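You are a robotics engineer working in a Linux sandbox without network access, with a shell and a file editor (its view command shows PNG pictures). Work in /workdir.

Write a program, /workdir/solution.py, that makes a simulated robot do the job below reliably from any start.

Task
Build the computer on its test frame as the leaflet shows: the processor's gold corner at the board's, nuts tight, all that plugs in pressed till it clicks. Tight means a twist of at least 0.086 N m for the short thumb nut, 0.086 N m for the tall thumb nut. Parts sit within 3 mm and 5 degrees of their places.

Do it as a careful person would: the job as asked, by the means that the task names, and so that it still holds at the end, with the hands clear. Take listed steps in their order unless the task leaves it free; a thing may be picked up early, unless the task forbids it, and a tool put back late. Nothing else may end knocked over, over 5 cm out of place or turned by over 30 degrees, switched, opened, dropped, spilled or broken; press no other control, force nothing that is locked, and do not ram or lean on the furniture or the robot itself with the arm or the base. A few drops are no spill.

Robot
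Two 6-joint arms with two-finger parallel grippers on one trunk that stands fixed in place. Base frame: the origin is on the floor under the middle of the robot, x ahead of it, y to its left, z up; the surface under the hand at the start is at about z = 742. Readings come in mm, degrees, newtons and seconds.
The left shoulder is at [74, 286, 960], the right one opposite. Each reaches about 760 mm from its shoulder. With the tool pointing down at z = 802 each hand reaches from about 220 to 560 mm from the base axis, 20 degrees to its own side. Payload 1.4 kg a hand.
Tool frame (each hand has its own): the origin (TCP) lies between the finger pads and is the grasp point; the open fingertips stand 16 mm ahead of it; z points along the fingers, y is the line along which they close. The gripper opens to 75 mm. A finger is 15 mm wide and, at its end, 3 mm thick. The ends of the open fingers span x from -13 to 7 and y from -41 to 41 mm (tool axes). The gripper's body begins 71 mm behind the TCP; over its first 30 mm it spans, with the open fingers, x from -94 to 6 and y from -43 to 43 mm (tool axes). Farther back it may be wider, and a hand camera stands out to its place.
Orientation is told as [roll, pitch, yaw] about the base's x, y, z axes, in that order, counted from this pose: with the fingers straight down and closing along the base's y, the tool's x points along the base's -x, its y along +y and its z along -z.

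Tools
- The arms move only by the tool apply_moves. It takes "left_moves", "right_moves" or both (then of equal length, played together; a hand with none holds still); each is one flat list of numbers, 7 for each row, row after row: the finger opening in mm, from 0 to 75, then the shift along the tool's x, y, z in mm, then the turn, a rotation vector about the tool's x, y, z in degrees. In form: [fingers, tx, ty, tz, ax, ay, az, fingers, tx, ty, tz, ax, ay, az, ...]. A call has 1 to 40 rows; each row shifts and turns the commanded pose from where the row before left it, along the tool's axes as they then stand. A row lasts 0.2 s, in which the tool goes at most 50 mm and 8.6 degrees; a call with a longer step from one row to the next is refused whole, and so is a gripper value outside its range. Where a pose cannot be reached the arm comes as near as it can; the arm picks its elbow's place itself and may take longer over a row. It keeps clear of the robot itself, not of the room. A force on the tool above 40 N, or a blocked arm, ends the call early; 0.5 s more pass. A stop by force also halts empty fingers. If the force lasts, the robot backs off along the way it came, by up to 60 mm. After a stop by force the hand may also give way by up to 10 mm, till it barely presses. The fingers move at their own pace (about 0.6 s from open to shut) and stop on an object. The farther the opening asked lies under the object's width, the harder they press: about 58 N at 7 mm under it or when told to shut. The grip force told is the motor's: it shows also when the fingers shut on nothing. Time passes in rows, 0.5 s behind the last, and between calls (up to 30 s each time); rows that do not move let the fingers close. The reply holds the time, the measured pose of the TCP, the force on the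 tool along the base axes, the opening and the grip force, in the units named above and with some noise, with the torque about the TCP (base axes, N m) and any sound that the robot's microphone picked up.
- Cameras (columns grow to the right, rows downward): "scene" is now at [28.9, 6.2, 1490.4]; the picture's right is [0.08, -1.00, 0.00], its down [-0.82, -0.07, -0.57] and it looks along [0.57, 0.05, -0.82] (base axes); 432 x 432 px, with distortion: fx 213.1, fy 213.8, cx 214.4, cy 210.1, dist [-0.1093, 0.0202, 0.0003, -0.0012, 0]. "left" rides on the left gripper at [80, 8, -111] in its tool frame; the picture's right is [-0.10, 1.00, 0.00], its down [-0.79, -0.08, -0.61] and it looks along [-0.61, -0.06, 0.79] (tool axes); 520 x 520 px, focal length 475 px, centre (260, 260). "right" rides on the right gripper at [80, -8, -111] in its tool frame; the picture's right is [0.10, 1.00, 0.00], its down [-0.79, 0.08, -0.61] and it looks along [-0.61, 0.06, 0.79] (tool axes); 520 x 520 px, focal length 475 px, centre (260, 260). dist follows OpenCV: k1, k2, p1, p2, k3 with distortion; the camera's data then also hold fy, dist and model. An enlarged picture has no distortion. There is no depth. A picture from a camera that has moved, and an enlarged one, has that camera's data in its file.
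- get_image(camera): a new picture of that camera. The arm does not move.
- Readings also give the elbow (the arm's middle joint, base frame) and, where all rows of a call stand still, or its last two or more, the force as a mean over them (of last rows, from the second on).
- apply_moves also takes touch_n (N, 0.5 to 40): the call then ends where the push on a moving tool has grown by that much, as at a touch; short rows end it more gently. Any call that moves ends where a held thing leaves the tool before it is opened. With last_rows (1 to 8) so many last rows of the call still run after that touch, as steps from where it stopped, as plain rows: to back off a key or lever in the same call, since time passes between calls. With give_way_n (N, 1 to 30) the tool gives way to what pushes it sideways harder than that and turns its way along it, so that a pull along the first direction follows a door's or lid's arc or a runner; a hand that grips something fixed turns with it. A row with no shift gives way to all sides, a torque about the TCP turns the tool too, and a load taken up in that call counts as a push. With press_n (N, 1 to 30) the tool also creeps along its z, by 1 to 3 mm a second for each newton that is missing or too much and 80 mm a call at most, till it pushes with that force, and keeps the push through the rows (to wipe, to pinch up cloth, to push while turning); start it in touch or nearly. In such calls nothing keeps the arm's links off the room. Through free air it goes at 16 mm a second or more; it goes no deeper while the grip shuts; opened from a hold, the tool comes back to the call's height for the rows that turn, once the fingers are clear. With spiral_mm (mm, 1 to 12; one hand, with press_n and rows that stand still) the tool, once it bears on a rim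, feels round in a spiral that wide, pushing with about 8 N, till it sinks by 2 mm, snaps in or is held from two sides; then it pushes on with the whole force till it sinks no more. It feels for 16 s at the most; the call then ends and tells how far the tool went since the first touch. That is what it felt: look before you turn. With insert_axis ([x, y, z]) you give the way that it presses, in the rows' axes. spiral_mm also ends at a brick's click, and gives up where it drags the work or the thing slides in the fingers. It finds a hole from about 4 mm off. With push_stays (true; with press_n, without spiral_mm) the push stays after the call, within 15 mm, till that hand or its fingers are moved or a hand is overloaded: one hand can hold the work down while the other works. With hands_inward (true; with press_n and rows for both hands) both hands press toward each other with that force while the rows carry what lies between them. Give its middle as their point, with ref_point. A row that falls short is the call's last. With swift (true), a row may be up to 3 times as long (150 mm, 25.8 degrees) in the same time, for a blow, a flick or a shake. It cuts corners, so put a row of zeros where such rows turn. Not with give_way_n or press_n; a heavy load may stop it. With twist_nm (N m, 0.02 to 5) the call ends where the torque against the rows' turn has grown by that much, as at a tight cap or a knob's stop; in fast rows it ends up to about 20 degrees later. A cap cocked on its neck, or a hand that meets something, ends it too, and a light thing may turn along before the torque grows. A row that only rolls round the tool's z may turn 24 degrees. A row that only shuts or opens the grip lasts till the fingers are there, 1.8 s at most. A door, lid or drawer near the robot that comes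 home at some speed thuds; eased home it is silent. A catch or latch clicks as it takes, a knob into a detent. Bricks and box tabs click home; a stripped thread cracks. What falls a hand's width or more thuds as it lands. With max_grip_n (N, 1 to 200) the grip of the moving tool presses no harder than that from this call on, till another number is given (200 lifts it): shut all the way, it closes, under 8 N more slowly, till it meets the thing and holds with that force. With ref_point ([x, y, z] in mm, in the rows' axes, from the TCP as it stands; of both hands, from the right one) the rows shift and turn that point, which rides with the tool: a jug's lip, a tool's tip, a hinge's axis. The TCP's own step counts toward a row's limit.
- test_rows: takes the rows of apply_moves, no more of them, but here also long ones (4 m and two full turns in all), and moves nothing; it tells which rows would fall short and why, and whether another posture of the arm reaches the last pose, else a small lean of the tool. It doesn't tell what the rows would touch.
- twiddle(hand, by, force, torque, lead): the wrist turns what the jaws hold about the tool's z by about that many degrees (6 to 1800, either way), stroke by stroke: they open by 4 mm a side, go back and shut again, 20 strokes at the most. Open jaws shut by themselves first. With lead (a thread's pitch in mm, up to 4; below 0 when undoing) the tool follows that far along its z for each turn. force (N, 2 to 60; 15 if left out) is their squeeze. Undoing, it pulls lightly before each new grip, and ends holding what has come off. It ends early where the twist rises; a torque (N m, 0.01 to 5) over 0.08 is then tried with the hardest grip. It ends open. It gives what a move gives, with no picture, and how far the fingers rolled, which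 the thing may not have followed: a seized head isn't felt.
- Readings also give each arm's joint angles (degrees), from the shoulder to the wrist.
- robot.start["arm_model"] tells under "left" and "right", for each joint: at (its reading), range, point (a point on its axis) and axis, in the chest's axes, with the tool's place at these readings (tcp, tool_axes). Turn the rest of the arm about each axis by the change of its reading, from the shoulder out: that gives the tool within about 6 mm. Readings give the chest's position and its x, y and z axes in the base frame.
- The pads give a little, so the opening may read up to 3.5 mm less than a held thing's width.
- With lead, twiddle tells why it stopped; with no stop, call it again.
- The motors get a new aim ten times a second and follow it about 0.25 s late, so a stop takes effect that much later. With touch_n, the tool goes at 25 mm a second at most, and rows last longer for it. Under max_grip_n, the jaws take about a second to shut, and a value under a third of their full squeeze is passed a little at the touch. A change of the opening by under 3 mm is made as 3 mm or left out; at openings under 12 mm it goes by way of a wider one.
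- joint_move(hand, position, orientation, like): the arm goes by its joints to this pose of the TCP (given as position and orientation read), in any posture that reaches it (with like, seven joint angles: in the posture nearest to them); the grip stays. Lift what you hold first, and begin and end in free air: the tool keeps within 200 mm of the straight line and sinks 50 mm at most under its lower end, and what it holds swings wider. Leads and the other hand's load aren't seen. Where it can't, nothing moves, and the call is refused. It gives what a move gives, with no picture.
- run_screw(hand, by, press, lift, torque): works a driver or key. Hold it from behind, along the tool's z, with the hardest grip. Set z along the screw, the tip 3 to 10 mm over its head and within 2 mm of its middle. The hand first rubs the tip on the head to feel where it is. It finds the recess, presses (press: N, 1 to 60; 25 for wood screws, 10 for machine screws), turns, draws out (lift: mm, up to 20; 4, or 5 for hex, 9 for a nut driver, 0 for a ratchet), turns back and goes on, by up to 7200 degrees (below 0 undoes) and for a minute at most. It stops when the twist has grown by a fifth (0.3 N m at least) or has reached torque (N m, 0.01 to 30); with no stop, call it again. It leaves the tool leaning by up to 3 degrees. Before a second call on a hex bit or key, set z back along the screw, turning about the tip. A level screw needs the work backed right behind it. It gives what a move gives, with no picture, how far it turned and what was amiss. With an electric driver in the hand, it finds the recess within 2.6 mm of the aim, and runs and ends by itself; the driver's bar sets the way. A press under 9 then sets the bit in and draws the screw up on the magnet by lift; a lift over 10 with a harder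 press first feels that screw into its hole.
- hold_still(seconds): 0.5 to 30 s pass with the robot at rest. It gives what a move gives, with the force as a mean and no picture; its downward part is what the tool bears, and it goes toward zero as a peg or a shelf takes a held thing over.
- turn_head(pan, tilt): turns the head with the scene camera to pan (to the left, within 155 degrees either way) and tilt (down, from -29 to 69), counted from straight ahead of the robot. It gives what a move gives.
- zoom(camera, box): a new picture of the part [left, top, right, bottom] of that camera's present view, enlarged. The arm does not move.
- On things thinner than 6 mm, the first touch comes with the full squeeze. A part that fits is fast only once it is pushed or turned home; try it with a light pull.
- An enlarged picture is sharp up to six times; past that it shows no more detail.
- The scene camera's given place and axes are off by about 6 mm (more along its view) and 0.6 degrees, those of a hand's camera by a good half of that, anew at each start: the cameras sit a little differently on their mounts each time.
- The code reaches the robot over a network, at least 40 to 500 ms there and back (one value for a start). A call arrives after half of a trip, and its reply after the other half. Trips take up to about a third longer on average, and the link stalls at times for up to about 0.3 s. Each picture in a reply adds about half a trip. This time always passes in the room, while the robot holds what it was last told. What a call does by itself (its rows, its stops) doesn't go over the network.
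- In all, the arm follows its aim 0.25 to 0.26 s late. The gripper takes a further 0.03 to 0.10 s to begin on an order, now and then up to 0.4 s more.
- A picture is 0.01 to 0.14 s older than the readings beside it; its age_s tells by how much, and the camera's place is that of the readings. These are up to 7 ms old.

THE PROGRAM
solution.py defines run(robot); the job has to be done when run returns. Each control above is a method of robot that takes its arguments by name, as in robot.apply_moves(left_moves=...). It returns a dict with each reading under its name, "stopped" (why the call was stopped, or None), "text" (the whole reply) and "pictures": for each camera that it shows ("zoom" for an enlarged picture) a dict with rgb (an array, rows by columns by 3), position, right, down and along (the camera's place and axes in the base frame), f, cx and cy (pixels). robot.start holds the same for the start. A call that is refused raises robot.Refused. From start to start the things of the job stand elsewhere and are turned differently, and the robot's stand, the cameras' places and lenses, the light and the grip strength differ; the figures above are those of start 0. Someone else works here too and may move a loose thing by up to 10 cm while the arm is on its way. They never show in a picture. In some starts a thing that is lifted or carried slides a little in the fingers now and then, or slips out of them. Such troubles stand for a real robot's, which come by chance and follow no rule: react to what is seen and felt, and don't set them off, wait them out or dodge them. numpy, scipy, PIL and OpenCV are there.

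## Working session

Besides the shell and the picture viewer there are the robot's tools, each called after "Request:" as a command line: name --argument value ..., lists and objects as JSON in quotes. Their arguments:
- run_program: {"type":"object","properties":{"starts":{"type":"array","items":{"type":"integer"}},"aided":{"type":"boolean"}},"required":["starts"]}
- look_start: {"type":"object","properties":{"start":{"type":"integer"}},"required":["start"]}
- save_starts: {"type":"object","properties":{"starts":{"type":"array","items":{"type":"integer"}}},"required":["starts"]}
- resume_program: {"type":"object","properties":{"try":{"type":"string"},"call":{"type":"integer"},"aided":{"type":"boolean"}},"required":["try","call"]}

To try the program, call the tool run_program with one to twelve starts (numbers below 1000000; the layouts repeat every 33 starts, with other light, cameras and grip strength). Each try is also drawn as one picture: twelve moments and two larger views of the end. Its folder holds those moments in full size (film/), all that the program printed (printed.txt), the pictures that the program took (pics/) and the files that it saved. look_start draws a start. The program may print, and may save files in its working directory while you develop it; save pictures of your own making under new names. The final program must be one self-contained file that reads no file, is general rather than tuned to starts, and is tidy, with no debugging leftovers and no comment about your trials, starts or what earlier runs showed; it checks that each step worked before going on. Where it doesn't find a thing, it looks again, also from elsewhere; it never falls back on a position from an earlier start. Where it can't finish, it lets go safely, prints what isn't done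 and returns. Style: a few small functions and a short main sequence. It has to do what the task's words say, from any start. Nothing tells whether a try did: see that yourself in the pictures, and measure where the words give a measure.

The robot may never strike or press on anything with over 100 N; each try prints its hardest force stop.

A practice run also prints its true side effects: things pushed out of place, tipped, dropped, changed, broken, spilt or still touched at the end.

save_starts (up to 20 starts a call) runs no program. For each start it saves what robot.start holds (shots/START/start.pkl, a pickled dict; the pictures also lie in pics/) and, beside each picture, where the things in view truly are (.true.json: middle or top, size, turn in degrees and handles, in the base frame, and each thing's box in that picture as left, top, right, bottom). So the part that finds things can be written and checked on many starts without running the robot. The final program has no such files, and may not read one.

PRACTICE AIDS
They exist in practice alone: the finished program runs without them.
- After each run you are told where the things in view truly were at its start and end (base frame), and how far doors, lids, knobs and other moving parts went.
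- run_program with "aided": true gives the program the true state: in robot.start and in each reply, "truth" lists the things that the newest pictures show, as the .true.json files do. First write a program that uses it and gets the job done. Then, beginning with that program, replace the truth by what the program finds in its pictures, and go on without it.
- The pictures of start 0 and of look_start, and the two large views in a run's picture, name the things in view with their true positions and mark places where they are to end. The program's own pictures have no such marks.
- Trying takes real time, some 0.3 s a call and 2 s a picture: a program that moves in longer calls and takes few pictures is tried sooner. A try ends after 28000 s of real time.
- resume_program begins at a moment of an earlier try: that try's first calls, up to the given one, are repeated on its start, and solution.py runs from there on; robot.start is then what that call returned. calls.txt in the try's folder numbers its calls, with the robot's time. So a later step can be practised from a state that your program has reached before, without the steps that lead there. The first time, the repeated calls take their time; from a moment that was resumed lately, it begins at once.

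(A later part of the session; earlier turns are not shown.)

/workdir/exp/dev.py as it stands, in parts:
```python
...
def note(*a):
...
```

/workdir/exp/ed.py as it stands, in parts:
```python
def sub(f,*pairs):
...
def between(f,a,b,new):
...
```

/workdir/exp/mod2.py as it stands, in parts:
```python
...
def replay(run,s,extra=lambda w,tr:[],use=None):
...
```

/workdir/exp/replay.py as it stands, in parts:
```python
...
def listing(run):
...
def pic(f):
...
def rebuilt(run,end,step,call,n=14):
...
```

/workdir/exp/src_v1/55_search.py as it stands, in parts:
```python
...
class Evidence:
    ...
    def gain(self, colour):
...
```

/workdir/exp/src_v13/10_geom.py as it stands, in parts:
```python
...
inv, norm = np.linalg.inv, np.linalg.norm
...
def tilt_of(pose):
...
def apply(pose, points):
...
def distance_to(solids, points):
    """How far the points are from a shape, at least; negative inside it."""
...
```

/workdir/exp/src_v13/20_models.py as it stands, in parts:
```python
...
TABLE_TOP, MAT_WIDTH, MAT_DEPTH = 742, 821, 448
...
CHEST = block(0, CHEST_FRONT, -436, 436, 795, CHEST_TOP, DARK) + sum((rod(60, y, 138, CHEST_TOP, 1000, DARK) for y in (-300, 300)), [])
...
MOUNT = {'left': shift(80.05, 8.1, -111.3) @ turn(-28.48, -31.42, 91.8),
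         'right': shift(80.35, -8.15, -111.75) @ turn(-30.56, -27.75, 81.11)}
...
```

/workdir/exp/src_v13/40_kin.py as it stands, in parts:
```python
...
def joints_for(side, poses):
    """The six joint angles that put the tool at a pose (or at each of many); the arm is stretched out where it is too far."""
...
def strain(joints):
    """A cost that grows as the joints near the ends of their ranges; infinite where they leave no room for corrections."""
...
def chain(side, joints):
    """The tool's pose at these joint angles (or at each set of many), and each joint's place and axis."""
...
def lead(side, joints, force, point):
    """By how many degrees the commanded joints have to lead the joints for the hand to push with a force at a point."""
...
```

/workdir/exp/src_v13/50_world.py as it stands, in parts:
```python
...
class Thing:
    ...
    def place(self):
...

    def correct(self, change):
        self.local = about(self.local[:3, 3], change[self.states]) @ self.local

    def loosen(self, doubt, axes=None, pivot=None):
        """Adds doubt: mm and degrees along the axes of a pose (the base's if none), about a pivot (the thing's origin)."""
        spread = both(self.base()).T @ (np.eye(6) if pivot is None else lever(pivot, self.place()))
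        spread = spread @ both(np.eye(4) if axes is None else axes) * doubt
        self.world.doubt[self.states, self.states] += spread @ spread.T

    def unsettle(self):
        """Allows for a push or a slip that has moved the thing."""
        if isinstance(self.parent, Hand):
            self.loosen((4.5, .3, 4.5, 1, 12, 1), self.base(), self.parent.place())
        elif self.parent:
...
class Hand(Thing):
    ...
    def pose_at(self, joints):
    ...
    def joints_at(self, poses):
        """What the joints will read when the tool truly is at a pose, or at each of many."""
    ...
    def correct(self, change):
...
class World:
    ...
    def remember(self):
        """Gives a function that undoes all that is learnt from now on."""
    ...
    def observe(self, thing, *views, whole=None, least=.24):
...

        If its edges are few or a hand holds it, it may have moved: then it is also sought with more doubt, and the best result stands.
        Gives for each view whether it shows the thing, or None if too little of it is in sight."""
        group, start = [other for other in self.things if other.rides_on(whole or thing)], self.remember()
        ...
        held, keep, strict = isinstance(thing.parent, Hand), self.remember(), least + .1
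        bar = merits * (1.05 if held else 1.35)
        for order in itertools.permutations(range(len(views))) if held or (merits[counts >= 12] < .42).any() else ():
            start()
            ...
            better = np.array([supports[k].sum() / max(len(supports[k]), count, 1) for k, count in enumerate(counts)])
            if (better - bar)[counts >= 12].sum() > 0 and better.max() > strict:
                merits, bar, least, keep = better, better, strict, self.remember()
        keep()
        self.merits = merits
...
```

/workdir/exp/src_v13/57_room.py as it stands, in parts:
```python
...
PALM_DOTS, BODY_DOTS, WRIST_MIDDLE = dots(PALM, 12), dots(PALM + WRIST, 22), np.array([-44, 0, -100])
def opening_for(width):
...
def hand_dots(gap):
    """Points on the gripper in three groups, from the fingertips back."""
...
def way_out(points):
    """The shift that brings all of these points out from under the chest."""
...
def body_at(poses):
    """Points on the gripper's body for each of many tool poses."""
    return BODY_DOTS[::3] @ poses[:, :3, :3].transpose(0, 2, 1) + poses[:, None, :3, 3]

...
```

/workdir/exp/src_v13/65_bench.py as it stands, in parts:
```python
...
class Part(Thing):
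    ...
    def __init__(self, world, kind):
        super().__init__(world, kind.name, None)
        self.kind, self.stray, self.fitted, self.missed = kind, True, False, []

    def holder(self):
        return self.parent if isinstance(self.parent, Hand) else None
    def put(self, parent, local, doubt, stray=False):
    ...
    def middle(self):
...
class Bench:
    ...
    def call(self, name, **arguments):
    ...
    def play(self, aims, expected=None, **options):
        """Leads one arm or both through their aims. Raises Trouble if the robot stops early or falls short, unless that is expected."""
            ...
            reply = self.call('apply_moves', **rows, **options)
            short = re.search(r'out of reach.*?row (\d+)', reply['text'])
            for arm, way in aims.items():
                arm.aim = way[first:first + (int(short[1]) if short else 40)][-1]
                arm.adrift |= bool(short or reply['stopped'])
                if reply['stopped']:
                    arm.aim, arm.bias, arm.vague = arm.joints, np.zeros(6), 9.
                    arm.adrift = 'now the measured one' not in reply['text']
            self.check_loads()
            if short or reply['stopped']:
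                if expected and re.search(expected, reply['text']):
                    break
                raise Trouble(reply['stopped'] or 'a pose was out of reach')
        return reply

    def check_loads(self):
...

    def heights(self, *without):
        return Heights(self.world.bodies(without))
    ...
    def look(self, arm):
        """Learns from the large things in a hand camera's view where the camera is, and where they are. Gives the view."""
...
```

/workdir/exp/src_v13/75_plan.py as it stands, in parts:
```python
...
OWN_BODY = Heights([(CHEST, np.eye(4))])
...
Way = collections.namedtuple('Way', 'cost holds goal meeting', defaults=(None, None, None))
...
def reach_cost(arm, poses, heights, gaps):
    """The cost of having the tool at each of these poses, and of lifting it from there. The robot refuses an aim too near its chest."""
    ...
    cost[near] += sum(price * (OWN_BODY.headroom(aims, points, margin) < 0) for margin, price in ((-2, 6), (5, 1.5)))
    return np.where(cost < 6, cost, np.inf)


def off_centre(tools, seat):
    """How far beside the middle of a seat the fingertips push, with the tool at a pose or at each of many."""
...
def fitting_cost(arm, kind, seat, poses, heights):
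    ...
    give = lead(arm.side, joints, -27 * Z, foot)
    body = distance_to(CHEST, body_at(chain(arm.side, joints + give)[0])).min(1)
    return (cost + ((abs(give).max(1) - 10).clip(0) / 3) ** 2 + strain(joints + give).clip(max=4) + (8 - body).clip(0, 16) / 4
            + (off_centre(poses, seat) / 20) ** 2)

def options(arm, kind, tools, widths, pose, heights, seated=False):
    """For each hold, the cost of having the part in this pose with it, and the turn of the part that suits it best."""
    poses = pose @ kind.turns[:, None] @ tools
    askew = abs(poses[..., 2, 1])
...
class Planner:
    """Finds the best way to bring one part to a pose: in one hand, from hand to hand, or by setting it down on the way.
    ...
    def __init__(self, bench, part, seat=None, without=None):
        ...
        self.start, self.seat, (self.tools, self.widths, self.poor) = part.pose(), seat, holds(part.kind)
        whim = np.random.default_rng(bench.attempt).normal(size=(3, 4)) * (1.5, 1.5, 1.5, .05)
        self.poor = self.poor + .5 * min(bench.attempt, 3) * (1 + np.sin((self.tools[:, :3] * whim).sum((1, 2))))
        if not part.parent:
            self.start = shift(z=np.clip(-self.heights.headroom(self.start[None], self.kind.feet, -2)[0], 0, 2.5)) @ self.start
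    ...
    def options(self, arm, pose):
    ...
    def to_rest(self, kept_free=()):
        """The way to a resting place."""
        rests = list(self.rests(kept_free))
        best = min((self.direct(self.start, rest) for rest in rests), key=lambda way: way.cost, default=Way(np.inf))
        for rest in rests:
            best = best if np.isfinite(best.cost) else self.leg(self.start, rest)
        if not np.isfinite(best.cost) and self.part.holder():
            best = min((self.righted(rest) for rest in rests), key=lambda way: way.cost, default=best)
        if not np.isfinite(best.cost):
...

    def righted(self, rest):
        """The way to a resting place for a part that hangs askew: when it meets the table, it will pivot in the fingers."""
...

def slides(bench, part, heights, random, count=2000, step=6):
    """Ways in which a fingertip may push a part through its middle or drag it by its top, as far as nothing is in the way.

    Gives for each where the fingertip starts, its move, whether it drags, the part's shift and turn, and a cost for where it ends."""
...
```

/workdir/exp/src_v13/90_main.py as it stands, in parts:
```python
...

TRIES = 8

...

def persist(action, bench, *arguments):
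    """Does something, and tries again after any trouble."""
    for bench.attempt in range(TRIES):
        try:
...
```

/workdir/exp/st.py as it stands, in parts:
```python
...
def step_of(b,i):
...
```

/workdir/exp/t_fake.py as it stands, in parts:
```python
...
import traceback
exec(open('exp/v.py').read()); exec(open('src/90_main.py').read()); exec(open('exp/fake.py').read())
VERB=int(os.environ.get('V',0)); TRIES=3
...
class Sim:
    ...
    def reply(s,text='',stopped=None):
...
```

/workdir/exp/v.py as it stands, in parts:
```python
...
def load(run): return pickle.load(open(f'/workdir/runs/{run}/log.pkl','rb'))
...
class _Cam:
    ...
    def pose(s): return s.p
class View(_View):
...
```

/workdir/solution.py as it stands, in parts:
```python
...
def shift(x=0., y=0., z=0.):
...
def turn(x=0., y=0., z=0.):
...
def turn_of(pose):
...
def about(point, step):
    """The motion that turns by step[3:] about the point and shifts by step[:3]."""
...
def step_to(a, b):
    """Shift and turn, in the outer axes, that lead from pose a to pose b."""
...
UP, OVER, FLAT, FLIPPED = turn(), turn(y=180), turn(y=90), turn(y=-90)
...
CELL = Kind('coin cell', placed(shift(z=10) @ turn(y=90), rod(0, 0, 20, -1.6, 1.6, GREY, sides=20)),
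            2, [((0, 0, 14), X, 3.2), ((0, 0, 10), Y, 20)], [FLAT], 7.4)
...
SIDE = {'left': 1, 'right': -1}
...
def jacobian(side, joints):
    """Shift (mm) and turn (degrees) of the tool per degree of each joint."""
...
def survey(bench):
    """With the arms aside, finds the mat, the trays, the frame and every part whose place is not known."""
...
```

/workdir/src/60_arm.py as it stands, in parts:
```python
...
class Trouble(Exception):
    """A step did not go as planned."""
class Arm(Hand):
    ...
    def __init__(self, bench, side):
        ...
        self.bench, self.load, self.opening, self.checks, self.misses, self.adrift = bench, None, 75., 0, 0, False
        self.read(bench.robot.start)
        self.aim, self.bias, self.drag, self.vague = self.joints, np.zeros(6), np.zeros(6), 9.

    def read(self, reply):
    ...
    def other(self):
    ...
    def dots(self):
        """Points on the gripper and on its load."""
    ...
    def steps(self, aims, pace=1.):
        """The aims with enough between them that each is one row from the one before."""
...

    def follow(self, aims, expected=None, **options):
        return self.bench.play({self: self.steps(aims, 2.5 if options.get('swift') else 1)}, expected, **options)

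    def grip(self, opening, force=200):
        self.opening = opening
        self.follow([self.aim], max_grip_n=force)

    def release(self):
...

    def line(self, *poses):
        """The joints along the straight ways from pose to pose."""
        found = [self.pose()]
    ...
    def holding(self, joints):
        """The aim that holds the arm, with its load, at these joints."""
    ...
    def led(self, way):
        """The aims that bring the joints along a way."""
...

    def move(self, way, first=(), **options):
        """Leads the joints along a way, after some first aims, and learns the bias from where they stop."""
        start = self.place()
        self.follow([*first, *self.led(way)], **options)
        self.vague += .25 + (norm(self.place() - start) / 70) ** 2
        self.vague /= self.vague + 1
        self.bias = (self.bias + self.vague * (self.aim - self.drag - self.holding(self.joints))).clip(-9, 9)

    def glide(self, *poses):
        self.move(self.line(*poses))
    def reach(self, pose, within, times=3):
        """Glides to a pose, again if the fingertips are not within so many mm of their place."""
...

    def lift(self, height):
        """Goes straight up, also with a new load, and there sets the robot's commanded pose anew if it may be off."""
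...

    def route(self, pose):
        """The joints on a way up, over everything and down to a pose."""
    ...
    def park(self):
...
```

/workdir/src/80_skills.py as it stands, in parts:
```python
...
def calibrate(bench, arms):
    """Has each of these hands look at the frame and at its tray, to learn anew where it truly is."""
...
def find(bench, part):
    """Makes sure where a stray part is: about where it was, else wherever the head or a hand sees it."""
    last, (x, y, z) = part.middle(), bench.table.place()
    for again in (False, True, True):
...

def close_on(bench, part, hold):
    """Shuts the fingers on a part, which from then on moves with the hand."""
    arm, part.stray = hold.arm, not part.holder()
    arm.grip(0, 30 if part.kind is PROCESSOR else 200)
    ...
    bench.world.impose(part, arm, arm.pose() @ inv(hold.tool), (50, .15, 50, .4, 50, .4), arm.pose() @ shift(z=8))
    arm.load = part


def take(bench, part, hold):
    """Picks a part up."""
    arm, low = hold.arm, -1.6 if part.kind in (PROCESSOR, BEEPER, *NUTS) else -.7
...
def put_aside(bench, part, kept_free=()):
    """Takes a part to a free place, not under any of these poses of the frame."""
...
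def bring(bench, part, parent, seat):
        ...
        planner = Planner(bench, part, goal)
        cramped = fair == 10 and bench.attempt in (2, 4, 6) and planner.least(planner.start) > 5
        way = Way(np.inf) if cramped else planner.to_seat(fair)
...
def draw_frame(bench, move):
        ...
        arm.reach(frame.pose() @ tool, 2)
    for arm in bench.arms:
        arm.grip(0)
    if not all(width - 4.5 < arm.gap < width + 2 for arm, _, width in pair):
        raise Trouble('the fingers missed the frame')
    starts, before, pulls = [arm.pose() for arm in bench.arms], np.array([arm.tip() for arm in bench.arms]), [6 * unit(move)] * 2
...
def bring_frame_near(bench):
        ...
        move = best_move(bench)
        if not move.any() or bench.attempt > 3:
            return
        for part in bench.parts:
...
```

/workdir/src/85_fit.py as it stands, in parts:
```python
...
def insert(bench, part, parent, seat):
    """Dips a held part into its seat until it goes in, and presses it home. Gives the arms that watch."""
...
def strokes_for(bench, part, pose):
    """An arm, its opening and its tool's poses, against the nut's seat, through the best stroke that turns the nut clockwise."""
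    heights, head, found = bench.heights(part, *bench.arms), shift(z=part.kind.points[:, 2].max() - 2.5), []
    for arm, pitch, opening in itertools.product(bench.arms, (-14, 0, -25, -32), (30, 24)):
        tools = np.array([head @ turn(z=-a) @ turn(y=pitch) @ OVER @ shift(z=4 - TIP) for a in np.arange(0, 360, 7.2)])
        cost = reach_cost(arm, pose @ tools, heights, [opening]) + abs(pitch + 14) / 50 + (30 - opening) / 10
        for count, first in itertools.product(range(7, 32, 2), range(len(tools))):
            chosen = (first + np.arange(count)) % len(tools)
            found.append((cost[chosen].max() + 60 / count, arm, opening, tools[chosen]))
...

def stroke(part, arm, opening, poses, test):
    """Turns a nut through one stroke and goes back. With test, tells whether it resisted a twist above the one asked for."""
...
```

View /workdir/runs/039_start25/film.png

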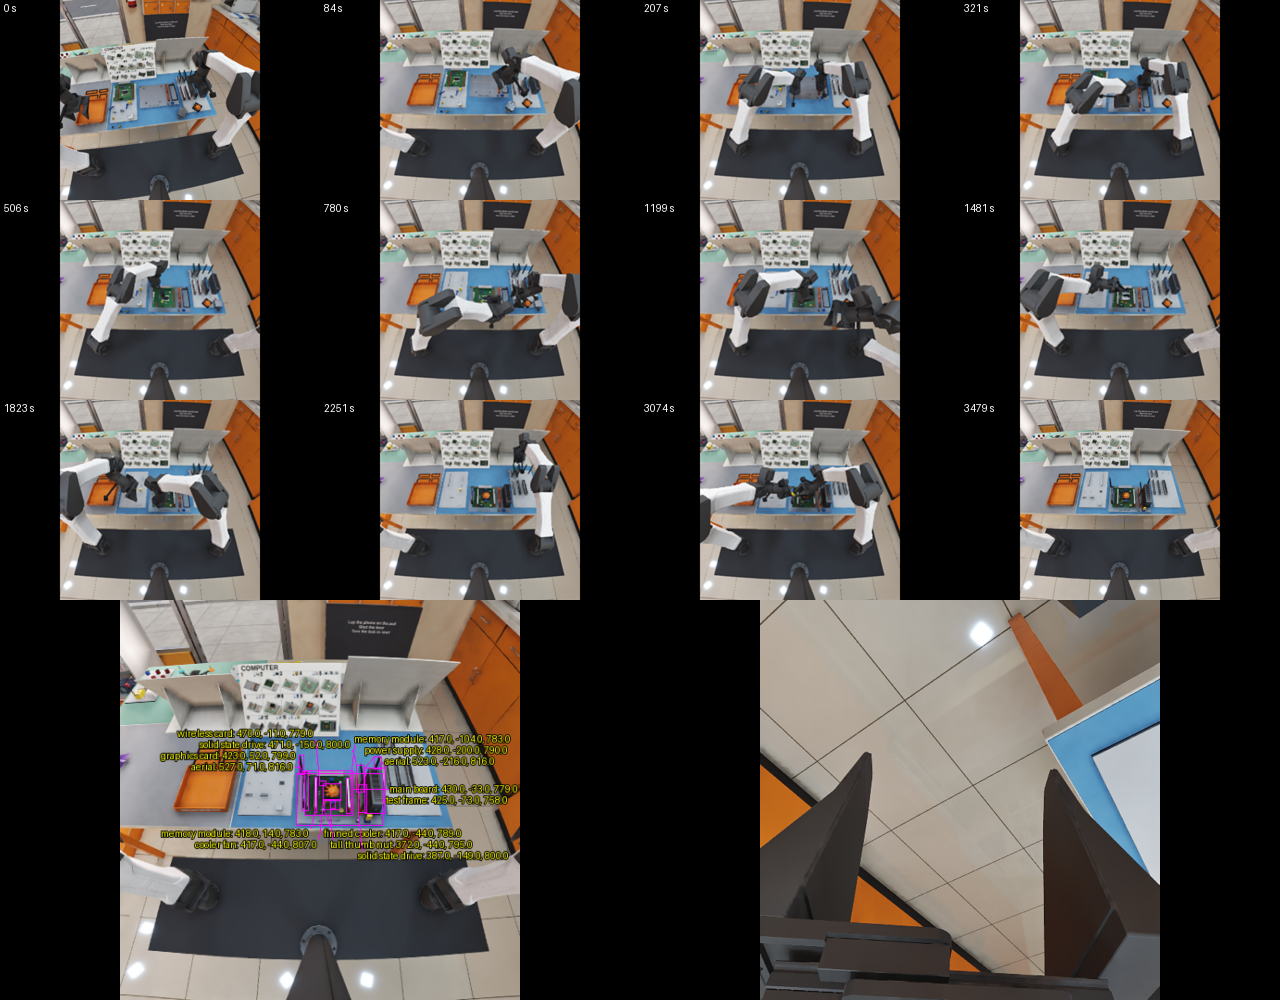

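```bash
cd /workdir; export OMP_NUM_THREADS=1; cat > /tmp/r25.py <<'E'
exec(open('/workdir/exp/replay.py').read())
run='039_start25'; b=rebuilt(run,(425,-73,-90.5),17,1097); L,R=b.arms; part,parent,seat=step_of(b,17)
goal=parent.pose()@seat; print(goal[:3,3]); P=listing(run)
for c in [c for c in P if 1097<c<1135 or 1401<c<1425]:
    T=View(pic(P[c])).told@inv(MOUNT['left'])
    if norm(T[:3,3]-goal[:3,3])<90:
        q=joints_for('left',T); foot=goal[:3,3]
        print(c,T[:3,3],q,[round(float(distance_to(CHEST,apply(chain('left',q+lead('left',q,-f*Z,foot))[0],BODY_DOTS)).min()),1) for f in (0,6,11,16,27)])
pl=Planner(b,part,goal)
for a in b.arms:
    cost,turns=pl.options(a,goal)
    for k in np.argsort(cost)[:40:5]:
        T=goal@turns[k]@pl.tools[k]; q=a.joints_at(T); give=lead(a.side,q,-27*Z,goal[:3,3]+14*Z)
        print(a.side,round(cost[k],1),pl.widths[k],T[:3,3],round(180-tilt_of(T)),q.round(),give.round(),[round(float(distance_to(CHEST,apply(chain(a.side,q+s*give)[0],BODY_DOTS[::e])).min()),1) for s,e in ((0,1),(1,1),(1,3))])
pickle.dump(0,open('/tmp/x.pkl','wb'))
E
time python /tmp/r25.py
```

```text
[ 334.25 -172.65  749.89]
1099 [ 315.87 -169.02  833.91] [ 65.42  59.03  50.    57.68 115.91  62.46] [17.0, 4.8, -2.4, -15.5, -28.2]
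1102 [ 318.09 -169.08  818.92] [ 65.5   59.8   52.13  54.6  116.83  62.41] [14.7, -1.3, -11.6, -18.4, -20.1]
1105 [ 317.23 -168.98  812.48] [ 65.35  60.18  52.76  53.7  116.08  62.11] [10.9, -2.3, -11.7, -18.6, -16.7]
1109 [ 317.09 -169.34  811.24] [ 65.39  60.21  53.01  53.33 116.11  62.09] [9.5, -3.6, -12.0, -18.9, -15.3]
1112 [ 316.35 -169.52  812.51] [ 65.54  60.01  53.12  53.44 116.37  62.51] [10.3, -2.9, -13.0, -20.0, -16.3]
1116 [ 317.02 -169.75  812.28] [ 65.52  60.66  51.9   54.34 116.47  62.52] [10.1, -3.1, -12.1, -19.0, -15.7]
1119 [ 315.41 -169.51  813.84] [ 65.9   59.97  53.    53.82 117.28  63.06] [9.8, -4.5, -15.0, -22.0, -16.4]
1123 [ 316.51 -169.52  816.27] [ 65.79  59.71  52.99  53.86 117.28  63.04] [12.0, -3.4, -13.8, -20.9, -18.1]
1126 [ 319.89 -173.8   829.08] [ 65.55  59.54  50.49  55.41 116.9   62.49] [16.1, 4.7, -6.7, -16.6, -26.5]
1132 [ 318.7  -170.3   816.11] [ 65.1   61.36  49.5   56.33 115.58  62.51] [16.2, 1.3, -8.5, -15.0, -19.0]
1403 [ 315.2  -169.65  834.22] [ 65.35  60.38  47.19  59.61 115.12  60.29] [16.2, 6.1, -0.8, -13.4, -27.7]
1406 [ 316.34 -172.33  828.12] [ 64.72  61.24  46.71  58.96 113.11  60.38] [18.7, 8.8, -1.8, -10.8, -24.0]
1410 [ 319.18 -170.6   817.27] [ 64.51  63.1   45.53  59.27 113.61  60.75] [19.1, 4.4, -4.7, -10.7, -21.5]
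1413 [ 316.64 -169.81  813.77] [ 64.6   63.2   46.04  59.12 113.21  60.8 ] [17.1, 2.5, -6.7, -12.7, -22.8]
1418 [ 317.14 -170.12  811.1 ] [ 64.62  64.12  44.84  59.76 113.38  60.81] [17.4, 3.0, -6.1, -12.1, -19.9]
1421 [ 318.47 -169.02  811.84] [ 64.13  63.65  45.48  59.4  112.4   60.78] [19.6, 5.5, -3.3, -9.2, -19.9]
left 2.7 17.3 [ 326.11 -172.56  805.01] 30 [ 65.  61.  52.  53. 115.  60.] [ 0. 10.  6.  6. -7. -0.] [9.2, -11.9, 4.0]
left 3.1 17.3 [ 326.61 -172.56  804.15] 30 [ 65.  61.  52.  53. 115.  60.] [ 0. 10.  6.  6. -7. -0.] [9.7, -10.9, 5.0]
left 4.1 17.3 [ 329.61 -172.6   798.95] 30 [ 65.  62.  52.  53. 115.  60.] [ 0. 10.  6.  6. -7. -0.] [8.7, -4.9, 10.9]
left 4.5 17.3 [ 332.89 -172.64  796.01] 15 [  68.   62.   56.   56.  102. -114.] [  0.  10.   6.   6. -12.  -0.] [41.3, 7.2, 7.2]
left 4.6 17.3 [ 330.56 -172.61  785.71] 15 [  68.   62.   58.   55.  102. -114.] [  0.  10.   6.   6. -13.  -0.] [39.0, 5.7, 5.7]
left 4.6 17.3 [ 330.3  -172.61  786.67] 15 [  69.   62.   58.   55.  102. -113.] [  0.  10.   6.   6. -13.  -0.] [38.7, 5.5, 5.5]
left 4.8 17.3 [ 331.08 -172.62  802.78] 15 [  68.   61.   56.   57.  102. -114.] [  0.  10.   6.   6. -13.  -0.] [39.5, 4.9, 5.8]
left 5.0 17.3 [ 330.3  -172.61  805.67] 15 [  69.   61.   56.   58.  102. -113.] [  0.  10.   6.   6. -13.  -0.] [38.8, 3.7, 5.2]
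right 1.5 8.0 [ 334.24 -174.17  808.13] 5 [ 13.  16. 130.  34.  83. 105.] [0. 5. 4. 2. 9. 0.] [107.9, 72.3, 72.3]
right 1.6 8.0 [ 334.26 -172.66  807.19] 0 [ 16.  17. 129.  37.  88. 108.] [0. 5. 4. 2. 7. 0.] [108.1, 74.7, 74.7]
right 1.7 8.0 [ 334.26 -172.66  806.19] 0 [ 16.  17. 129.  36.  88. 108.] [0. 5. 4. 2. 7. 0.] [108.1, 74.6, 74.6]
right 2.4 8.0 [ 334.28 -171.16  808.13] 5 [ 19.  17. 126.  40.  93. 111.] [0. 5. 4. 1. 5. 0.] [108.5, 78.0, 78.0]
right 2.5 8.0 [ 334.28 -171.42  805.14] 5 [ 19.  18. 127.  39.  93. 111.] [0. 5. 4. 1. 5. 0.] [108.4, 77.7, 77.7]
right 3.2 8.0 [ 334.23 -175.49  806.95] 10 [ 10.  17. 132.  31.  78. 102.] [ 0.  5.  4.  2. 12.  1.] [107.7, 70.7, 70.7]
right 6.2 17.3 [ 326.61 -172.56  804.15] 30 [ 29.   7. 144.   4. 103.  28.] [ 0.  5.  5. 10. -3. -0.] [8.8, -19.3, -19.3]
right 7.0 17.3 [ 328.11 -172.58  801.55] 30 [ 29.   8. 144.   3. 103.  28.] [ 0.  5.  5. 10. -3. -0.] [7.1, -22.2, -22.2]
real	0m25.550s
user	0m25.293s
sys	0m0.276s
```

```bash
cd /workdir; cat > /tmp/e14.py <<'E'
exec(open('/workdir/exp/ed.py').read())
# --- world
sub('50_world.py',
"""        bar = merits * (1.05 if held else 1.35)
""","""        bar, pinched = merits * (1.05 if held else 1.35), apply(inv(thing.local), 8 * Z)
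""",
"""            if (better - bar)[counts >= 12].sum() > 0 and better.max() > strict:
                merits, bar, least, keep = better, better, strict, self.remember()
""","""            worth = better / (1 + held * max(norm(apply(thing.local, pinched) - 8 * Z) - 6, 0) / 30)
            if (worth - bar)[counts >= 12].sum() > 0 and better.max() > strict:
                merits, bar, least, keep = better, worth, strict, self.remember()
""",
"""then it is also sought with more doubt, and the best result stands.
""","""then it is also sought with more doubt, and the best result stands,
        unless that has it slide far through the fingers for little gain.
""")
# --- room
sub('57_room.py',"    return BODY_DOTS[::3] @ poses","    return BODY_DOTS @ poses")
# --- arm
sub('60_arm.py',
"""        self.read(bench.robot.start)
""","""        self.refused, self.escape = [], 0 * Z
        self.read(bench.robot.start)
""",
"""    def follow(self, aims, expected=None, **options):
""",'''    def track(self, aims, reply):
        """Works out how far along these aims the robot has got and, if it fell short, which way leads away from what it would have met."""
        row = re.search(r'out of reach.*?row (\\d+)', reply['text'])
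        short = re.search(self.side + r' hand out of reach(.*?)short by ([\\d.]+) mm and ([\\d.]+)', reply['text'])
        last, self.aim = [self.aim, *aims[:int(row[1]) if row else None]][-2:]
        self.adrift |= bool(row)
        if short:
            step = jacobian(self.side, last) @ (self.aim - last)
            missing = (float(short[2]) + 3 * float(short[3])) / (norm(step[:3]) + 3 * norm(step[3:]) + .1)
            self.aim = self.aim + min(missing, 1) * (last - self.aim)
            self.escape = ('body' in short[1]) * X + ('other arm' in short[1]) * SIDE[self.side] * Y
            self.refused = self.refused + [aims[-1]] * ('body' in short[1])
        if reply['stopped']:
            self.aim, self.bias, self.vague = self.joints, np.zeros(6), 9.
            self.adrift = 'now the measured one' not in reply['text']

    def follow(self, aims, expected=None, **options):
''',
"self.follow([self.aim], max_grip_n=force)","self.follow([self.aim], 'out of reach', max_grip_n=force)",
"""    def line(self, *poses):
""",'''    def lose_load(self):
        """From now on takes the part that was in the hand to lie right below it."""
        part, self.load = self.load, None
        fall = self.bench.heights(part, self.bench.chest, *self.bench.arms).headroom(part.pose()[None], part.kind.feet, -2)[0]
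        part.put(None, shift(z=-fall) @ part.pose(), (3,) * 6, stray=True)
        return part

    def headroom(self, poses, margin):
        return self.bench.heights(self.load, self.bench.chest, *self.bench.arms).headroom(np.array(poses), self.dots(), margin)

    def line(self, *poses):
''')
between('60_arm.py','    def lift(self, height):','    def route(self, pose):','''    def sidestep(self, step):
        """Glides by as much of a level step as nothing is in the way of."""
        poses = [shift(*share * step) @ self.pose() for share in np.linspace(0, 1, 11)]
        free = np.cumprod(self.headroom(poses, 8) > 5).sum()
        if (free - 1) * norm(step) > 100:
            self.move(self.line(poses[free - 1]), expected='out of reach')

    def lift(self, height):
        """Goes straight up, also with a new load; aslant if the robot is in its own way."""
        out = way_out(apply(self.pose(), self.dots()))
        if out[0, 3] > 2:
            self.move(self.line(shift(z=10) @ self.pose(), shift(z=10) @ out @ self.pose()), expected='out of reach')
        goal = shift(z=height) @ self.pose()
        for _ in range(4):
            self.vague += 9
            self.move(self.line(goal), expected='out of reach')
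            if self.place()[2] > goal[2, 3] - max(8, height / 4):
                break
            goal = shift(*20 * self.escape) @ goal
        else:
            if self.headroom([self.pose()], 0)[0] < 8:
                raise Trouble(f'the {self.lose_load().name if self.load else self.side + " hand"} is caught')
        if self.adrift:
            self.resume()

    def resume(self):
        """After a move that was cut short, draws away from what the arm would have met and sets the robot's commanded pose anew."""
        self.sidestep(40 * self.escape)
        aim, pose, self.adrift, self.escape = self.joints, chain(self.side, self.joints)[0], False, 0 * Z
        angles = Rotation.from_matrix(pose[:3, :3] * [-1, 1, -1]).as_euler('xyz', degrees=True)
        with contextlib.suppress(self.bench.robot.Refused):
            self.bench.call('joint_move', hand=self.side, position=pose[:3, 3].tolist(), orientation=angles.tolist(),
                            like=np.insert(aim, 2, 0).tolist())
            self.aim, self.bias = aim, self.bias + aim - self.holding(self.joints)

''')
# --- bench
between('65_bench.py',"            short = re.search(r'out of reach.*?row","    def heights(self, *without):",'''            for arm, way in aims.items():
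                arm.track(way[first:first + 40], reply)
            for arm in self.arms:
                if arm.load and arm.gap < .8:
                    raise Trouble(f'the {arm.lose_load().name} has slipped out of the hand')
            short = re.search(r'\\w+ hand out of reach.*', reply['text'])
            if short or reply['stopped']:
                if expected and re.search(expected, reply['text']):
                    break
                raise Trouble(reply['stopped'] or short[0])
        return reply

''')
sub('65_bench.py',
"""        self.kind, self.stray, self.fitted, self.missed = kind, True, False, []
""","""        self.kind, self.stray, self.fitted, self.missed = kind, True, False, []
        self.grasp, self.turned, self.resisted = None, 0, 0
""",
"""    def unsettle(self):
        super().unsettle()
""","""    def correct(self, change):
        before = self.local
        super().correct(change)
        if self.kind is CELL:  # no picture shows how the cell is turned about its axis
            self.local = self.local @ about(CELL.middle, np.r_[0 * Z, -turn_of(inv(before) @ self.local) * X])

    def unsettle(self):
        super().unsettle()
""")
# --- plan
sub('75_plan.py',
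"""    return np.where(cost < 6, cost, np.inf)
""","""    shunned = sum(3 * (1 - abs(arm.joints_at(poses) - aim).max(1) / 25).clip(0) for aim in arm.refused[-8:])
    return np.where(cost < 6, cost + np.minimum(shunned, 8), np.inf)
""",
"""    body = distance_to(CHEST, body_at(chain(arm.side, joints + give)[0])).min(1)
""","""    body = np.min([distance_to(CHEST, body_at(chain(arm.side, joints + arm.bias + share * give)[0])) for share in (.6, 1)], (0, 2))
""",
"(8 - body).clip(0, 16) / 4","(10 - body).clip(0, 20) / 2.5",
"self.righted(rest)","self.as_held(rest)")
between('75_plan.py','    def righted(self, rest):','\n\ndef slides(','''    def as_held(self, rest):
        """The way to a resting place for a part that hangs askew: it is set down as it hangs, as low as may be, and settles by itself."""
        arm, kind, tool = self.part.holder(), self.kind, inv(self.part.local)
        poses = np.array([turn(z=yaw) @ turn(x=sway) @ turn(y=pitch) @ OVER @ self.part.local
                          for yaw in range(0, 360, 30) for sway in (-20, 0, 20) for pitch in range(-45, 46, 15)])
        poses[:, :3, 3] = apply(rest, kind.middle) - poses[:, :3, :3] @ kind.middle
        poses[:, 2, 3] -= np.minimum(self.heights.headroom(poses, kind.dots, 0),
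                                     self.heights.headroom(poses @ tool, hand_dots(opening_for(arm.gap))[0], 2) - 1)
        cost = (reach_cost(arm, poses @ tool, self.heights, [opening_for(arm.gap)])
                + (poses[:, 2] @ np.r_[kind.middle, 1] - TABLE_TOP) / 4 + 10 * (1 - (poses[:, 2, :3] @ kind.ups.T).max(1)))
        return Way(cost.min(), goal=poses[cost.argmin()])
''')
# --- skills
sub('80_skills.py',
'''    """Makes sure where a stray part is: about where it was, else wherever the head or a hand sees it."""
''','''    """Makes sure where a stray part is: about where it was, else wherever the head or a hand sees it; in a hand, as it was taken."""
    if part.holder():
        return part.put(part.holder(), part.grasp, (2, 2, 2, 3, 3, 3))
''',
"""    arm.load = part

""","""    arm.load, part.grasp, part.turned, part.resisted = part, part.local, 0, 0

""",
"""def take(bench, part, hold):
""",'''def way_in(bench, part):
    """The shift that takes a light part away from the mat's edge."""
    (x, y, _), middle = bench.table.place(), part.middle()
    inside = middle.clip((x + 70, y - MAT_WIDTH + 70, 0), (np.inf, np.inf, np.inf))
    return (inside - middle) * (not part.parent and not part.kind.weight)


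def take(bench, part, hold):
''',
"""    close_on(bench, part, hold)
    arm.lift(45)
""","""    inward = way_in(bench, part)
    close_on(bench, part, hold)
    if norm(inward) > 15:
        arm.lift(16)
        arm.sidestep(inward)
    arm.lift(30 if norm(inward) > 15 else 45)
""",
"""    for arm in bench.arms:
        arm.lift(60)
        bench.look(arm)
""","""    goals = {arm: shift(z=60) @ arm.pose() for arm in bench.arms}
    bench.play({arm: arm.steps(arm.led(arm.line(goal))) for arm, goal in goals.items()}, 'out of reach')
    for arm, goal in goals.items():
        arm.lift(goal[2, 3] - arm.place()[2])
        bench.look(arm)
""",
"bench.attempt > 3:\n            return","bench.attempt > 5:\n            return",
"bench.attempt in (2, 4, 6)","bench.attempt in (2, 4, 6, 8)")
# --- fit
between('85_fit.py','def stroke(part, arm, opening, poses, test):','','''def stroke(part, arm, opening, poses):
    """Turns a nut through one stroke and goes back. Once it may be tight, first tests whether it resists a twist above the one asked for."""
    def turn_through(way, **options):
        aims = arm.led(way) + lead(arm.side, way, -2 * Z, part.place())
        return arm.follow(aims, 'torque grew|left the tool|out of reach', **options)['text']

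    arm.reach(poses[0], 2)
    arm.grip(0, 45)
    if not 12 < arm.gap < 18:
        part.fitted, part.stray = False, True
        raise Trouble(f'the fingers missed the {part.name}')
    way, test = arm.joints_at(poses), part.turned > 1700
    part.resisted = part.resisted + 1 if test and 'torque grew' in turn_through(way[1:4], twist_nm=.1) else 0
    way = way[:9:2] if part.resisted else way[::2]
    turn_through(way[1 + test:], swift=True)
    reached = int(norm(way - arm.joints, axis=1).argmin())
    part.turned += 14.4 * reached
    note('  stroke', test, part.resisted, step_to(arm.pose_at(way[-1]), arm.pose()), arm.gap)
    arm.grip(opening)
    arm.move(way[reached::-1], swift=True)


def tighten(bench, part, parent, seat):
    """Turns a nut down on its post until it is so tight that the fingers slip on it and it twice resists the test."""
    arm, opening, tools = strokes_for(bench, part, parent.pose() @ seat)
    arm.other().park()
    arm.opening = opening
    for go, height in ((arm.travel, 30), (arm.glide, 16)):
        go(shift(z=height) @ parent.pose() @ seat @ tools[0])
        bench.look(arm)
    for count in range(840 // (len(tools) - 1)):
        if count % 4 == 3:
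            bench.look(arm)
        stroke(part, arm, opening, parent.pose() @ seat @ tools)
        if part.resisted >= 2:
            return arm.lift(40)
    part.fitted, part.stray = False, True
    raise Trouble(f'the {part.name} does not get tight')
''')
sub('85_fit.py',
"""    for arm, pitch, opening in itertools.product(bench.arms, (-14, 0, -25, -32), (30, 24)):
""","""    whim = np.random.default_rng(bench.attempt)
    for arm, pitch, opening in itertools.product(bench.arms, (-14, 0, -25, -32), (30, 24)):
""",
"""(30 - opening) / 10
""","""(30 - opening) / 10
        cost += whim.random() * min(bench.attempt, 4) / 2
""")
# --- main
sub('90_main.py',"TRIES = 8","TRIES = 12")
between('90_main.py',"    for arm in bench.arms:\n        if not arm.load:\n            arm.release()","\n\ndef persist(","""    arms, afresh = bench.arms[::(-1) ** bench.attempt], bench.attempt % 3 == 0
    free = [arm for arm in arms if not arm.load]
    for arm in free:
        arm.release()
    for arm in arms:
        if arm.place()[2] < 900 or arm.adrift:
            arm.lift(40)
    for arm in free:
        arm.park()
    if afresh or free == arms:
        survey(bench)
    calibrate(bench, [arm for arm in free if arm.misses or afresh])
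    for arm in arms:
        if arm.load and (arm.load.stray or afresh):
            put_aside(bench, arm.load)
""")
E
python /tmp/e14.py && python exp/build.py && python -c "
import re
s=open('solution.py').read(); print(max(map(len,s.splitlines())), len(s.splitlines()))"; sed -n 49,56p src/20_models.py; grep -n -B2 -A25 "def find_mat" src/*.py | cut -c1-190
```

```text
150 2425
TABLE_TOP, MAT_WIDTH, MAT_DEPTH = 742, 821, 448
TABLE = (block(0, 600, -MAT_WIDTH, 0, -20, 0, MAT) + block(0, 600, 0, 400, -20, 0, (140, 140, 150))
         + block(62, 400, 20, 400, 0, 33, ORANGE) + block(MAT_DEPTH + 39, 650, -MAT_WIDTH, 400, 0, 200, WHITE)
         + sum((block(MAT_DEPTH + d, 600, -415, 30, 0, 1.7 * d + 25, WHITE) for d in (0, 15, 30, 45)), []))

# The robot's chest overhangs the table; the fingertips may go under it as long as they stay below a height. The head's mast stands on it.
CHEST_FRONT, CHEST_TOP, UNDER_CHEST, MAST = 168, 860, 772, (-45, 0)
CHEST = block(0, CHEST_FRONT, -436, 436, 795, CHEST_TOP, DARK) + sum((rod(60, y, 138, CHEST_TOP, 1000, DARK) for y in (-300, 300)), [])
src/55_search.py-16-
src/55_search.py-17-
src/55_search.py:18:def find_mat(view):
src/55_search.py-19-    """The pose of the mat's front left corner."""
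src/55_search.py-20-    points = np.stack(np.meshgrid(np.arange(100, 800, 2.), np.arange(-800, 800, 2.), TABLE_TOP, indexing='ij'), -1)[:, :, 0]
src/55_search.py-21-    red, green, blue = np.moveaxis(read_at(view.rgb, view.project(points)[0]), 2, 0)
src/55_search.py-22-    mask = (blue > 1.35 * red + 5) & (green > 1.2 * red)
src/55_search.py-23-    mask = cv2.morphologyEx(np.uint8(mask & (blue > .6 * np.median(blue[mask]))), cv2.MORPH_OPEN, np.ones((2, 2)))
src/55_search.py-24-    first, last = points[mask.sum(1) > 45, 0, 0][[0, -1]]
src/55_search.py-25-    filled = mask[abs(points[:, 0, 0] - first - MAT_DEPTH / 2) < MAT_DEPTH / 2].sum(0) > 12
src/55_search.py-26-    right = np.convolve(2. * filled - 1 + filled, np.ones(MAT_WIDTH // 2), 'valid').argmax()
src/55_search.py-27-    return shift(first if first > CHEST_FRONT + 30 else min(first, last - MAT_DEPTH - 39), points[0, right, 1] + MAT_WIDTH, TABLE_TOP)
src/55_search.py-28-
src/55_search.py-29-
src/55_search.py-30-class Looks:
src/55_search.py-31-    """A shape as points on its surface, with their normals, weights and colours, and points on its edges."""
src/55_search.py-32-
src/55_search.py-33-    def __init__(self, solids, folds=1):
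src/55_search.py-34-        random, faces, seams = np.random.default_rng(0), [], []
src/55_search.py-35-        for solid in solids:
src/55_search.py-36-            hull = ConvexHull(solid.points)
src/55_search.py-37-            corners, ends = solid.points[hull.simplices], solid.points[solid.edges]
src/55_search.py-38-            area = np.cumsum(norm(np.cross(corners[:, 1] - corners[:, 0], corners[:, 2] - corners[:, 0]), axis=1) / 2)
src/55_search.py-39-            count = int(area[-1] ** .5 * min(2.5, 8 / len(solids) + .3)) + 1
src/55_search.py-40-            face = np.searchsorted(area, (np.arange(count) + .5) / count * area[-1])
src/55_search.py-41-            points = (random.dirichlet(np.ones(3), count)[..., None] * corners[face]).sum(1)
src/55_search.py-42-            faces.append(np.c_[points, hull.equations[face, :3], np.tile([area[-1] / count, *solid.colour], (count, 1))])
src/55_search.py-43-            seams.append(np.c_[ends[:, 0], ends[:, 1] - ends[:, 0], solid.faces[:, 0], solid.faces[:, 1]])
```

```bash
cd /workdir; grep -h "torque grew" runs/038*/trace.txt | head -3 | cut -c1-400; grep -h -B12 -A6 "short by 0.0 mm and 3.0" runs/03[78]*/trace.txt | cut -c1-230 | head -60; grep -h "left the tool" runs/03*/trace.txt | cut -c1-260 | head -20
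```

```text
220 t487    . apply r n3 p[284.6 -82.9 793.7] F[ 0.3  2.5 -0.2] g13.9 right joints allow a turn about the tool's z of: [190.0, -50.0] stopped in row 3 (right hand): the torque grew by the amount asked; the commanded pose is now the measured one
224 t493    . apply r n4 p[284.6 -83.9 794. ] F[0.9 3.  0.3] g14.7 right joints allow a turn about the tool's z of: [190.0, -50.0] stopped in row 2 (right hand): the torque grew by the amount asked; the commanded pose is now the measured one
389 t866    . apply l n3 p[449.1  15.6 793.4] F[-2.7  2.8 -0.8] g14.7 left joints allow a turn about the tool's z of: [60.0, -20.0] stopped in row 2 (left hand): the torque grew by the amount asked; the commanded pose is now the measured one
423 t1060    . apply l n1 p[351.9  41.6 906.6] F[ 0.9  0.  -1. ] g22.7 left joints allow a turn about the tool's z of: [230.0, -10.0] heard: thud stopped in row 1 (right hand): the held thing left the tool; the commanded pose is now the measured one
909 t1789    . apply r n20 p[ 556.2 -279.9  977.6] F[ 1.7 -1.4  0.5] g0.0 right joints allow a turn about the tool's z of: [150.0, -90.0] heard: thud, thud stopped in row 8 (right hand): the held thing left the tool; the commanded pose is now the measured one
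362 t751    . apply l n1 p[289.8 252.2 775.9] F[-1.7  2.1  1.1] g0.0 left joints allow a turn about the tool's z of: [40.0, -210.0] stopped in row 1 (left hand): the held thing left the tool; the commanded pose is now the measured one
362 t751 TROUBLE stopped in row 1 (left hand): the held thing left the tool; the commanded pose is now the measured one
983 t1794    . apply l n1 p[444.7 412.2 771.5] F[-1.2 -0.5  1.7] g0.0 left joints allow a turn about the tool's z of: [60.0, -180.0] stopped in row 1 (left hand): the held thing left the tool; the commanded pose is now the measured one
983 t1794 TROUBLE stopped in row 1 (left hand): the held thing left the tool; the commanded pose is now the measured one
1104 t1996    . apply l n10 p[444.2  50.9 825.4] F[ 3.4 -2.1  0.6] g0.0 left joints allow a turn about the tool's z of: [50.0, -180.0] stopped in row 10 (left hand): the held thing left the tool; the commanded pose is now the measured one
1104 t1996 TROUBLE stopped in row 10 (left hand): the held thing left the tool; the commanded pose is now the measured one
1067 t2414    . apply r n28 p[471.8  37.2 867.3] F[-1.4 -1.8 -0.5] g18.4 right joints allow a turn about the tool's z of: [40.0, -40.0] stopped in row 11 (right hand): the held thing left the tool; the commanded pose is now the measured one
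1067 t2414 TROUBLE stopped in row 11 (right hand): the held thing left the tool; the commanded pose is now the measured one
188 t444    . apply l n14 p[291.5  19.1 793.9] F[ 0.1  0.  -0.2] g0.0 left joints allow a turn about the tool's z of: [0.0, -230.0] stopped in row 14 (left hand): the held thing left the tool; the commanded pose is now the measured one
188 t444 TROUBLE stopped in row 14 (left hand): the held thing left the tool; the commanded pose is now the measured one
641 t1370    . apply l n4 p[ 363.1 -104.3  824.9] F[-0.2 -0.9 -0.1] g0.0 left joints allow a turn about the tool's z of: [180.0, -60.0] stopped in row 4 (left hand): the held thing left the tool; the commanded pose is now the measured one
73 t196    . apply l n40 p[424.2  74.  844.3] F[ 0.7 -0.1  1.2] g0.0 left joints allow a turn about the tool's z of: [100.0, -140.0] stopped in row 38 (left hand): the held thing left the tool; the commanded pose is now the measured one
280 t687    . apply l n4 p[201.2 316.6 809.9] F[ 1.1  0.  -0.7] g0.0 left joints allow a turn about the tool's z of: [30.0, -210.0] stopped in row 4 (left hand): the held thing left the tool; the commanded pose is now the measured one
928 t2155    . apply r n4 p[ 214.9 -350.3  816.2] F[ 0.9 -0.5 -0.2] g0.0 right joints allow a turn about the tool's z of: [130.0, -120.0] stopped in row 4 (right hand): the held thing left the tool; the commanded pose is now the measured one
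670 t1263    . apply r n4 p[ 512.7 -199.1  830.9] F[-0.1 -0.1 -1. ] g0.0 right joints allow a turn about the tool's z of: [100.0, -130.0] stopped in row 4 (right hand): the held thing left the tool; the commanded pose is now the measured one
583 t1089    . apply r n4 p[ 306.  -440.   825.7] F[1.2 0.5 0.7] g0.0 right joints allow a turn about the tool's z of: [90.0, -150.0] stopped in row 4 (right hand): the held thing left the tool; the commanded pose is now the measured one
499 t990    . apply r n4 p[ 474.3 -187.1  830.4] F[-0.1 -0.5 -1.8] g0.0 right joints allow a turn about the tool's z of: [100.0, -140.0] stopped in row 4 (right hand): the held thing left the tool; the commanded pose is now the measured one
```

```bash
cd /workdir; cat > /tmp/e15.py <<'E'
exec(open('/workdir/exp/ed.py').read())
sub('57_room.py',"    return BODY_DOTS @ poses","    return BODY_DOTS[::3] @ poses")
sub('60_arm.py',
"""        self.follow([*first, *self.led(way)], **options)
""","""        reply = self.follow(self.led(way), **options)
""",
"def move(self, way, first=(), **options):","def move(self, way, **options):",
"along a way, after some first aims, and learns","along a way and learns",
""".clip(-9, 9)
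""",""".clip(-9, 9)
        return reply
""")
between('60_arm.py',"        goal = shift(z=height) @ self.pose()\n","        if self.adrift:\n            self.resume()","""        goal = shift(z=height) @ self.pose()
        for _ in range(4):
            self.vague += 9
            if 'out of reach' in self.move(self.line(goal), expected='out of reach')['text']:
                goal = shift(*20 * self.escape) @ goal
            missing = goal[2, 3] - self.place()[2]
            if missing < max(8, height / 4):
                break
        if missing > max(8, height / 4) and self.headroom([self.pose()], 0)[0] < 8:
            if self.load and missing > height - 5 and not self.adrift:
                self.lose_load()
            raise Trouble(f'the {self.side} hand is caught')
""")
between('75_plan.py',"    body = np.min([distance_to(CHEST","\n\ndef options(","""    for share, (margin, price) in itertools.product((.6, 1), ((-4, 2), (3, 2), (10, 1))):
        cost += price * (OWN_BODY.headroom(chain(arm.side, joints + arm.bias + share * give)[0], BODY_DOTS, margin) < margin)
    return cost + ((abs(give).max(1) - 10).clip(0) / 3) ** 2 + strain(joints + give).clip(max=4) + (off_centre(poses, seat) / 20) ** 2
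""")
sub('75_plan.py',"""        for rest in rests:
            best = best if""","""        for rest in rests if self.part.unseen < 2 else ():
            best = best if""",
'''        """The way to a resting place."""''','''        """The way to a resting place; not from hand to hand if it is unclear how the part is held."""''')
sub('65_bench.py',"self.grasp, self.turned, self.resisted = None, 0, 0","self.grasp, self.unseen, self.turned, self.resisted = None, 0, 0, 0")
sub('80_skills.py',"""    if part.holder():
        return part.put(part.holder(), part.grasp""","""    part.unseen = part.unseen + 1 if part.holder() else 0
    if part.holder():
        return part.put(part.holder(), part.grasp""",
"arm.load, part.grasp, part.turned, part.resisted = part, part.local, 0, 0","arm.load, part.grasp, part.unseen, part.turned, part.resisted = part, part.local, 0, 0, 0")
E
python /tmp/e15.py && python exp/build.py; export OMP_NUM_THREADS=1; (python /tmp/r21.py 2>&1 | grep -v believed | cut -c1-220 > /tmp/o21.txt &  python /tmp/r27.py 2>&1 | cut -c1-220 > /tmp/o27.txt; wait); cat /tmp/o21.txt /tmp/o27.txt
```

```text
1240 [True] [0.45]
1242 [True] [0.48]
1244 [True] [0.45]
(1252, 1253) 2 [0.36 0.39] in hand [ 0.32 -0.18 -1.79  0.22  0.74  0.06] off [   0.64    3.41   33.34   -0.34   -0.21 -179.66] [  67.28   65.42   38.3    75.49   81.16 -109.55]
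(1255, 1256) 2 [0.34 0.37] in hand [-0.14 -0.28 -1.96  0.37  0.32  0.3 ] off [   0.59   -9.33   12.31    0.04    0.17 -179.9 ] [  68.88   62.78   48.39   67.3    81.6  -107.93]
(0, 1265) 1 [0.63] in hand [-1.89 -0.26  1.33  0.75  1.22  0.29] off [-182.42  156.94  132.02  -32.2   -33.48   65.31] [17.74 35.79 86.86 47.51 49.85 92.64]
(1269, 1270) 2 [0.71 0.66] in hand [-1.97 -0.25  1.47  0.74  1.25  0.14] off [-183.17  157.17  131.98  -32.43  -33.32   65.67] [17.71 35.76 86.9  47.51 49.85 92.65]
521 [True] [0.6]
523 [True] [0.56]
525 [True] [0.47]
[[-0.   -1.    0.   -0.82]
 [-0.87  0.    0.5  -8.97]
 [-0.5  -0.   -0.87 26.34]
 [ 0.    0.    0.    1.  ]]
(533, 534) 2 [0.64 0.44] in hand [ 0.9  -0.08 -1.27  0.07 -0.    0.1 ] off [  0.71   1.22  26.06   0.56  -0.41 179.95] [ 62.02  60.38  49.14  53.9  115.68  60.88]
(536, 537) 2 [0.61 0.37] in hand [ 0.97 -0.07 -1.4   0.06 -0.    0.12] off [ -3.6   -1.83  12.91  15.78  -0.46 179.11] [ 59.25  72.16  27.44  68.25 106.73  59.76]
(542, 543) 2 [0.34 0.54] in hand [ 0.96 -0.08 -1.47  0.04 -0.    0.12] off [ -16.1    18.46    0.4   -32.51    0.57 -176.75] [56.01 74.48 25.76 73.2  97.45 58.07]
```

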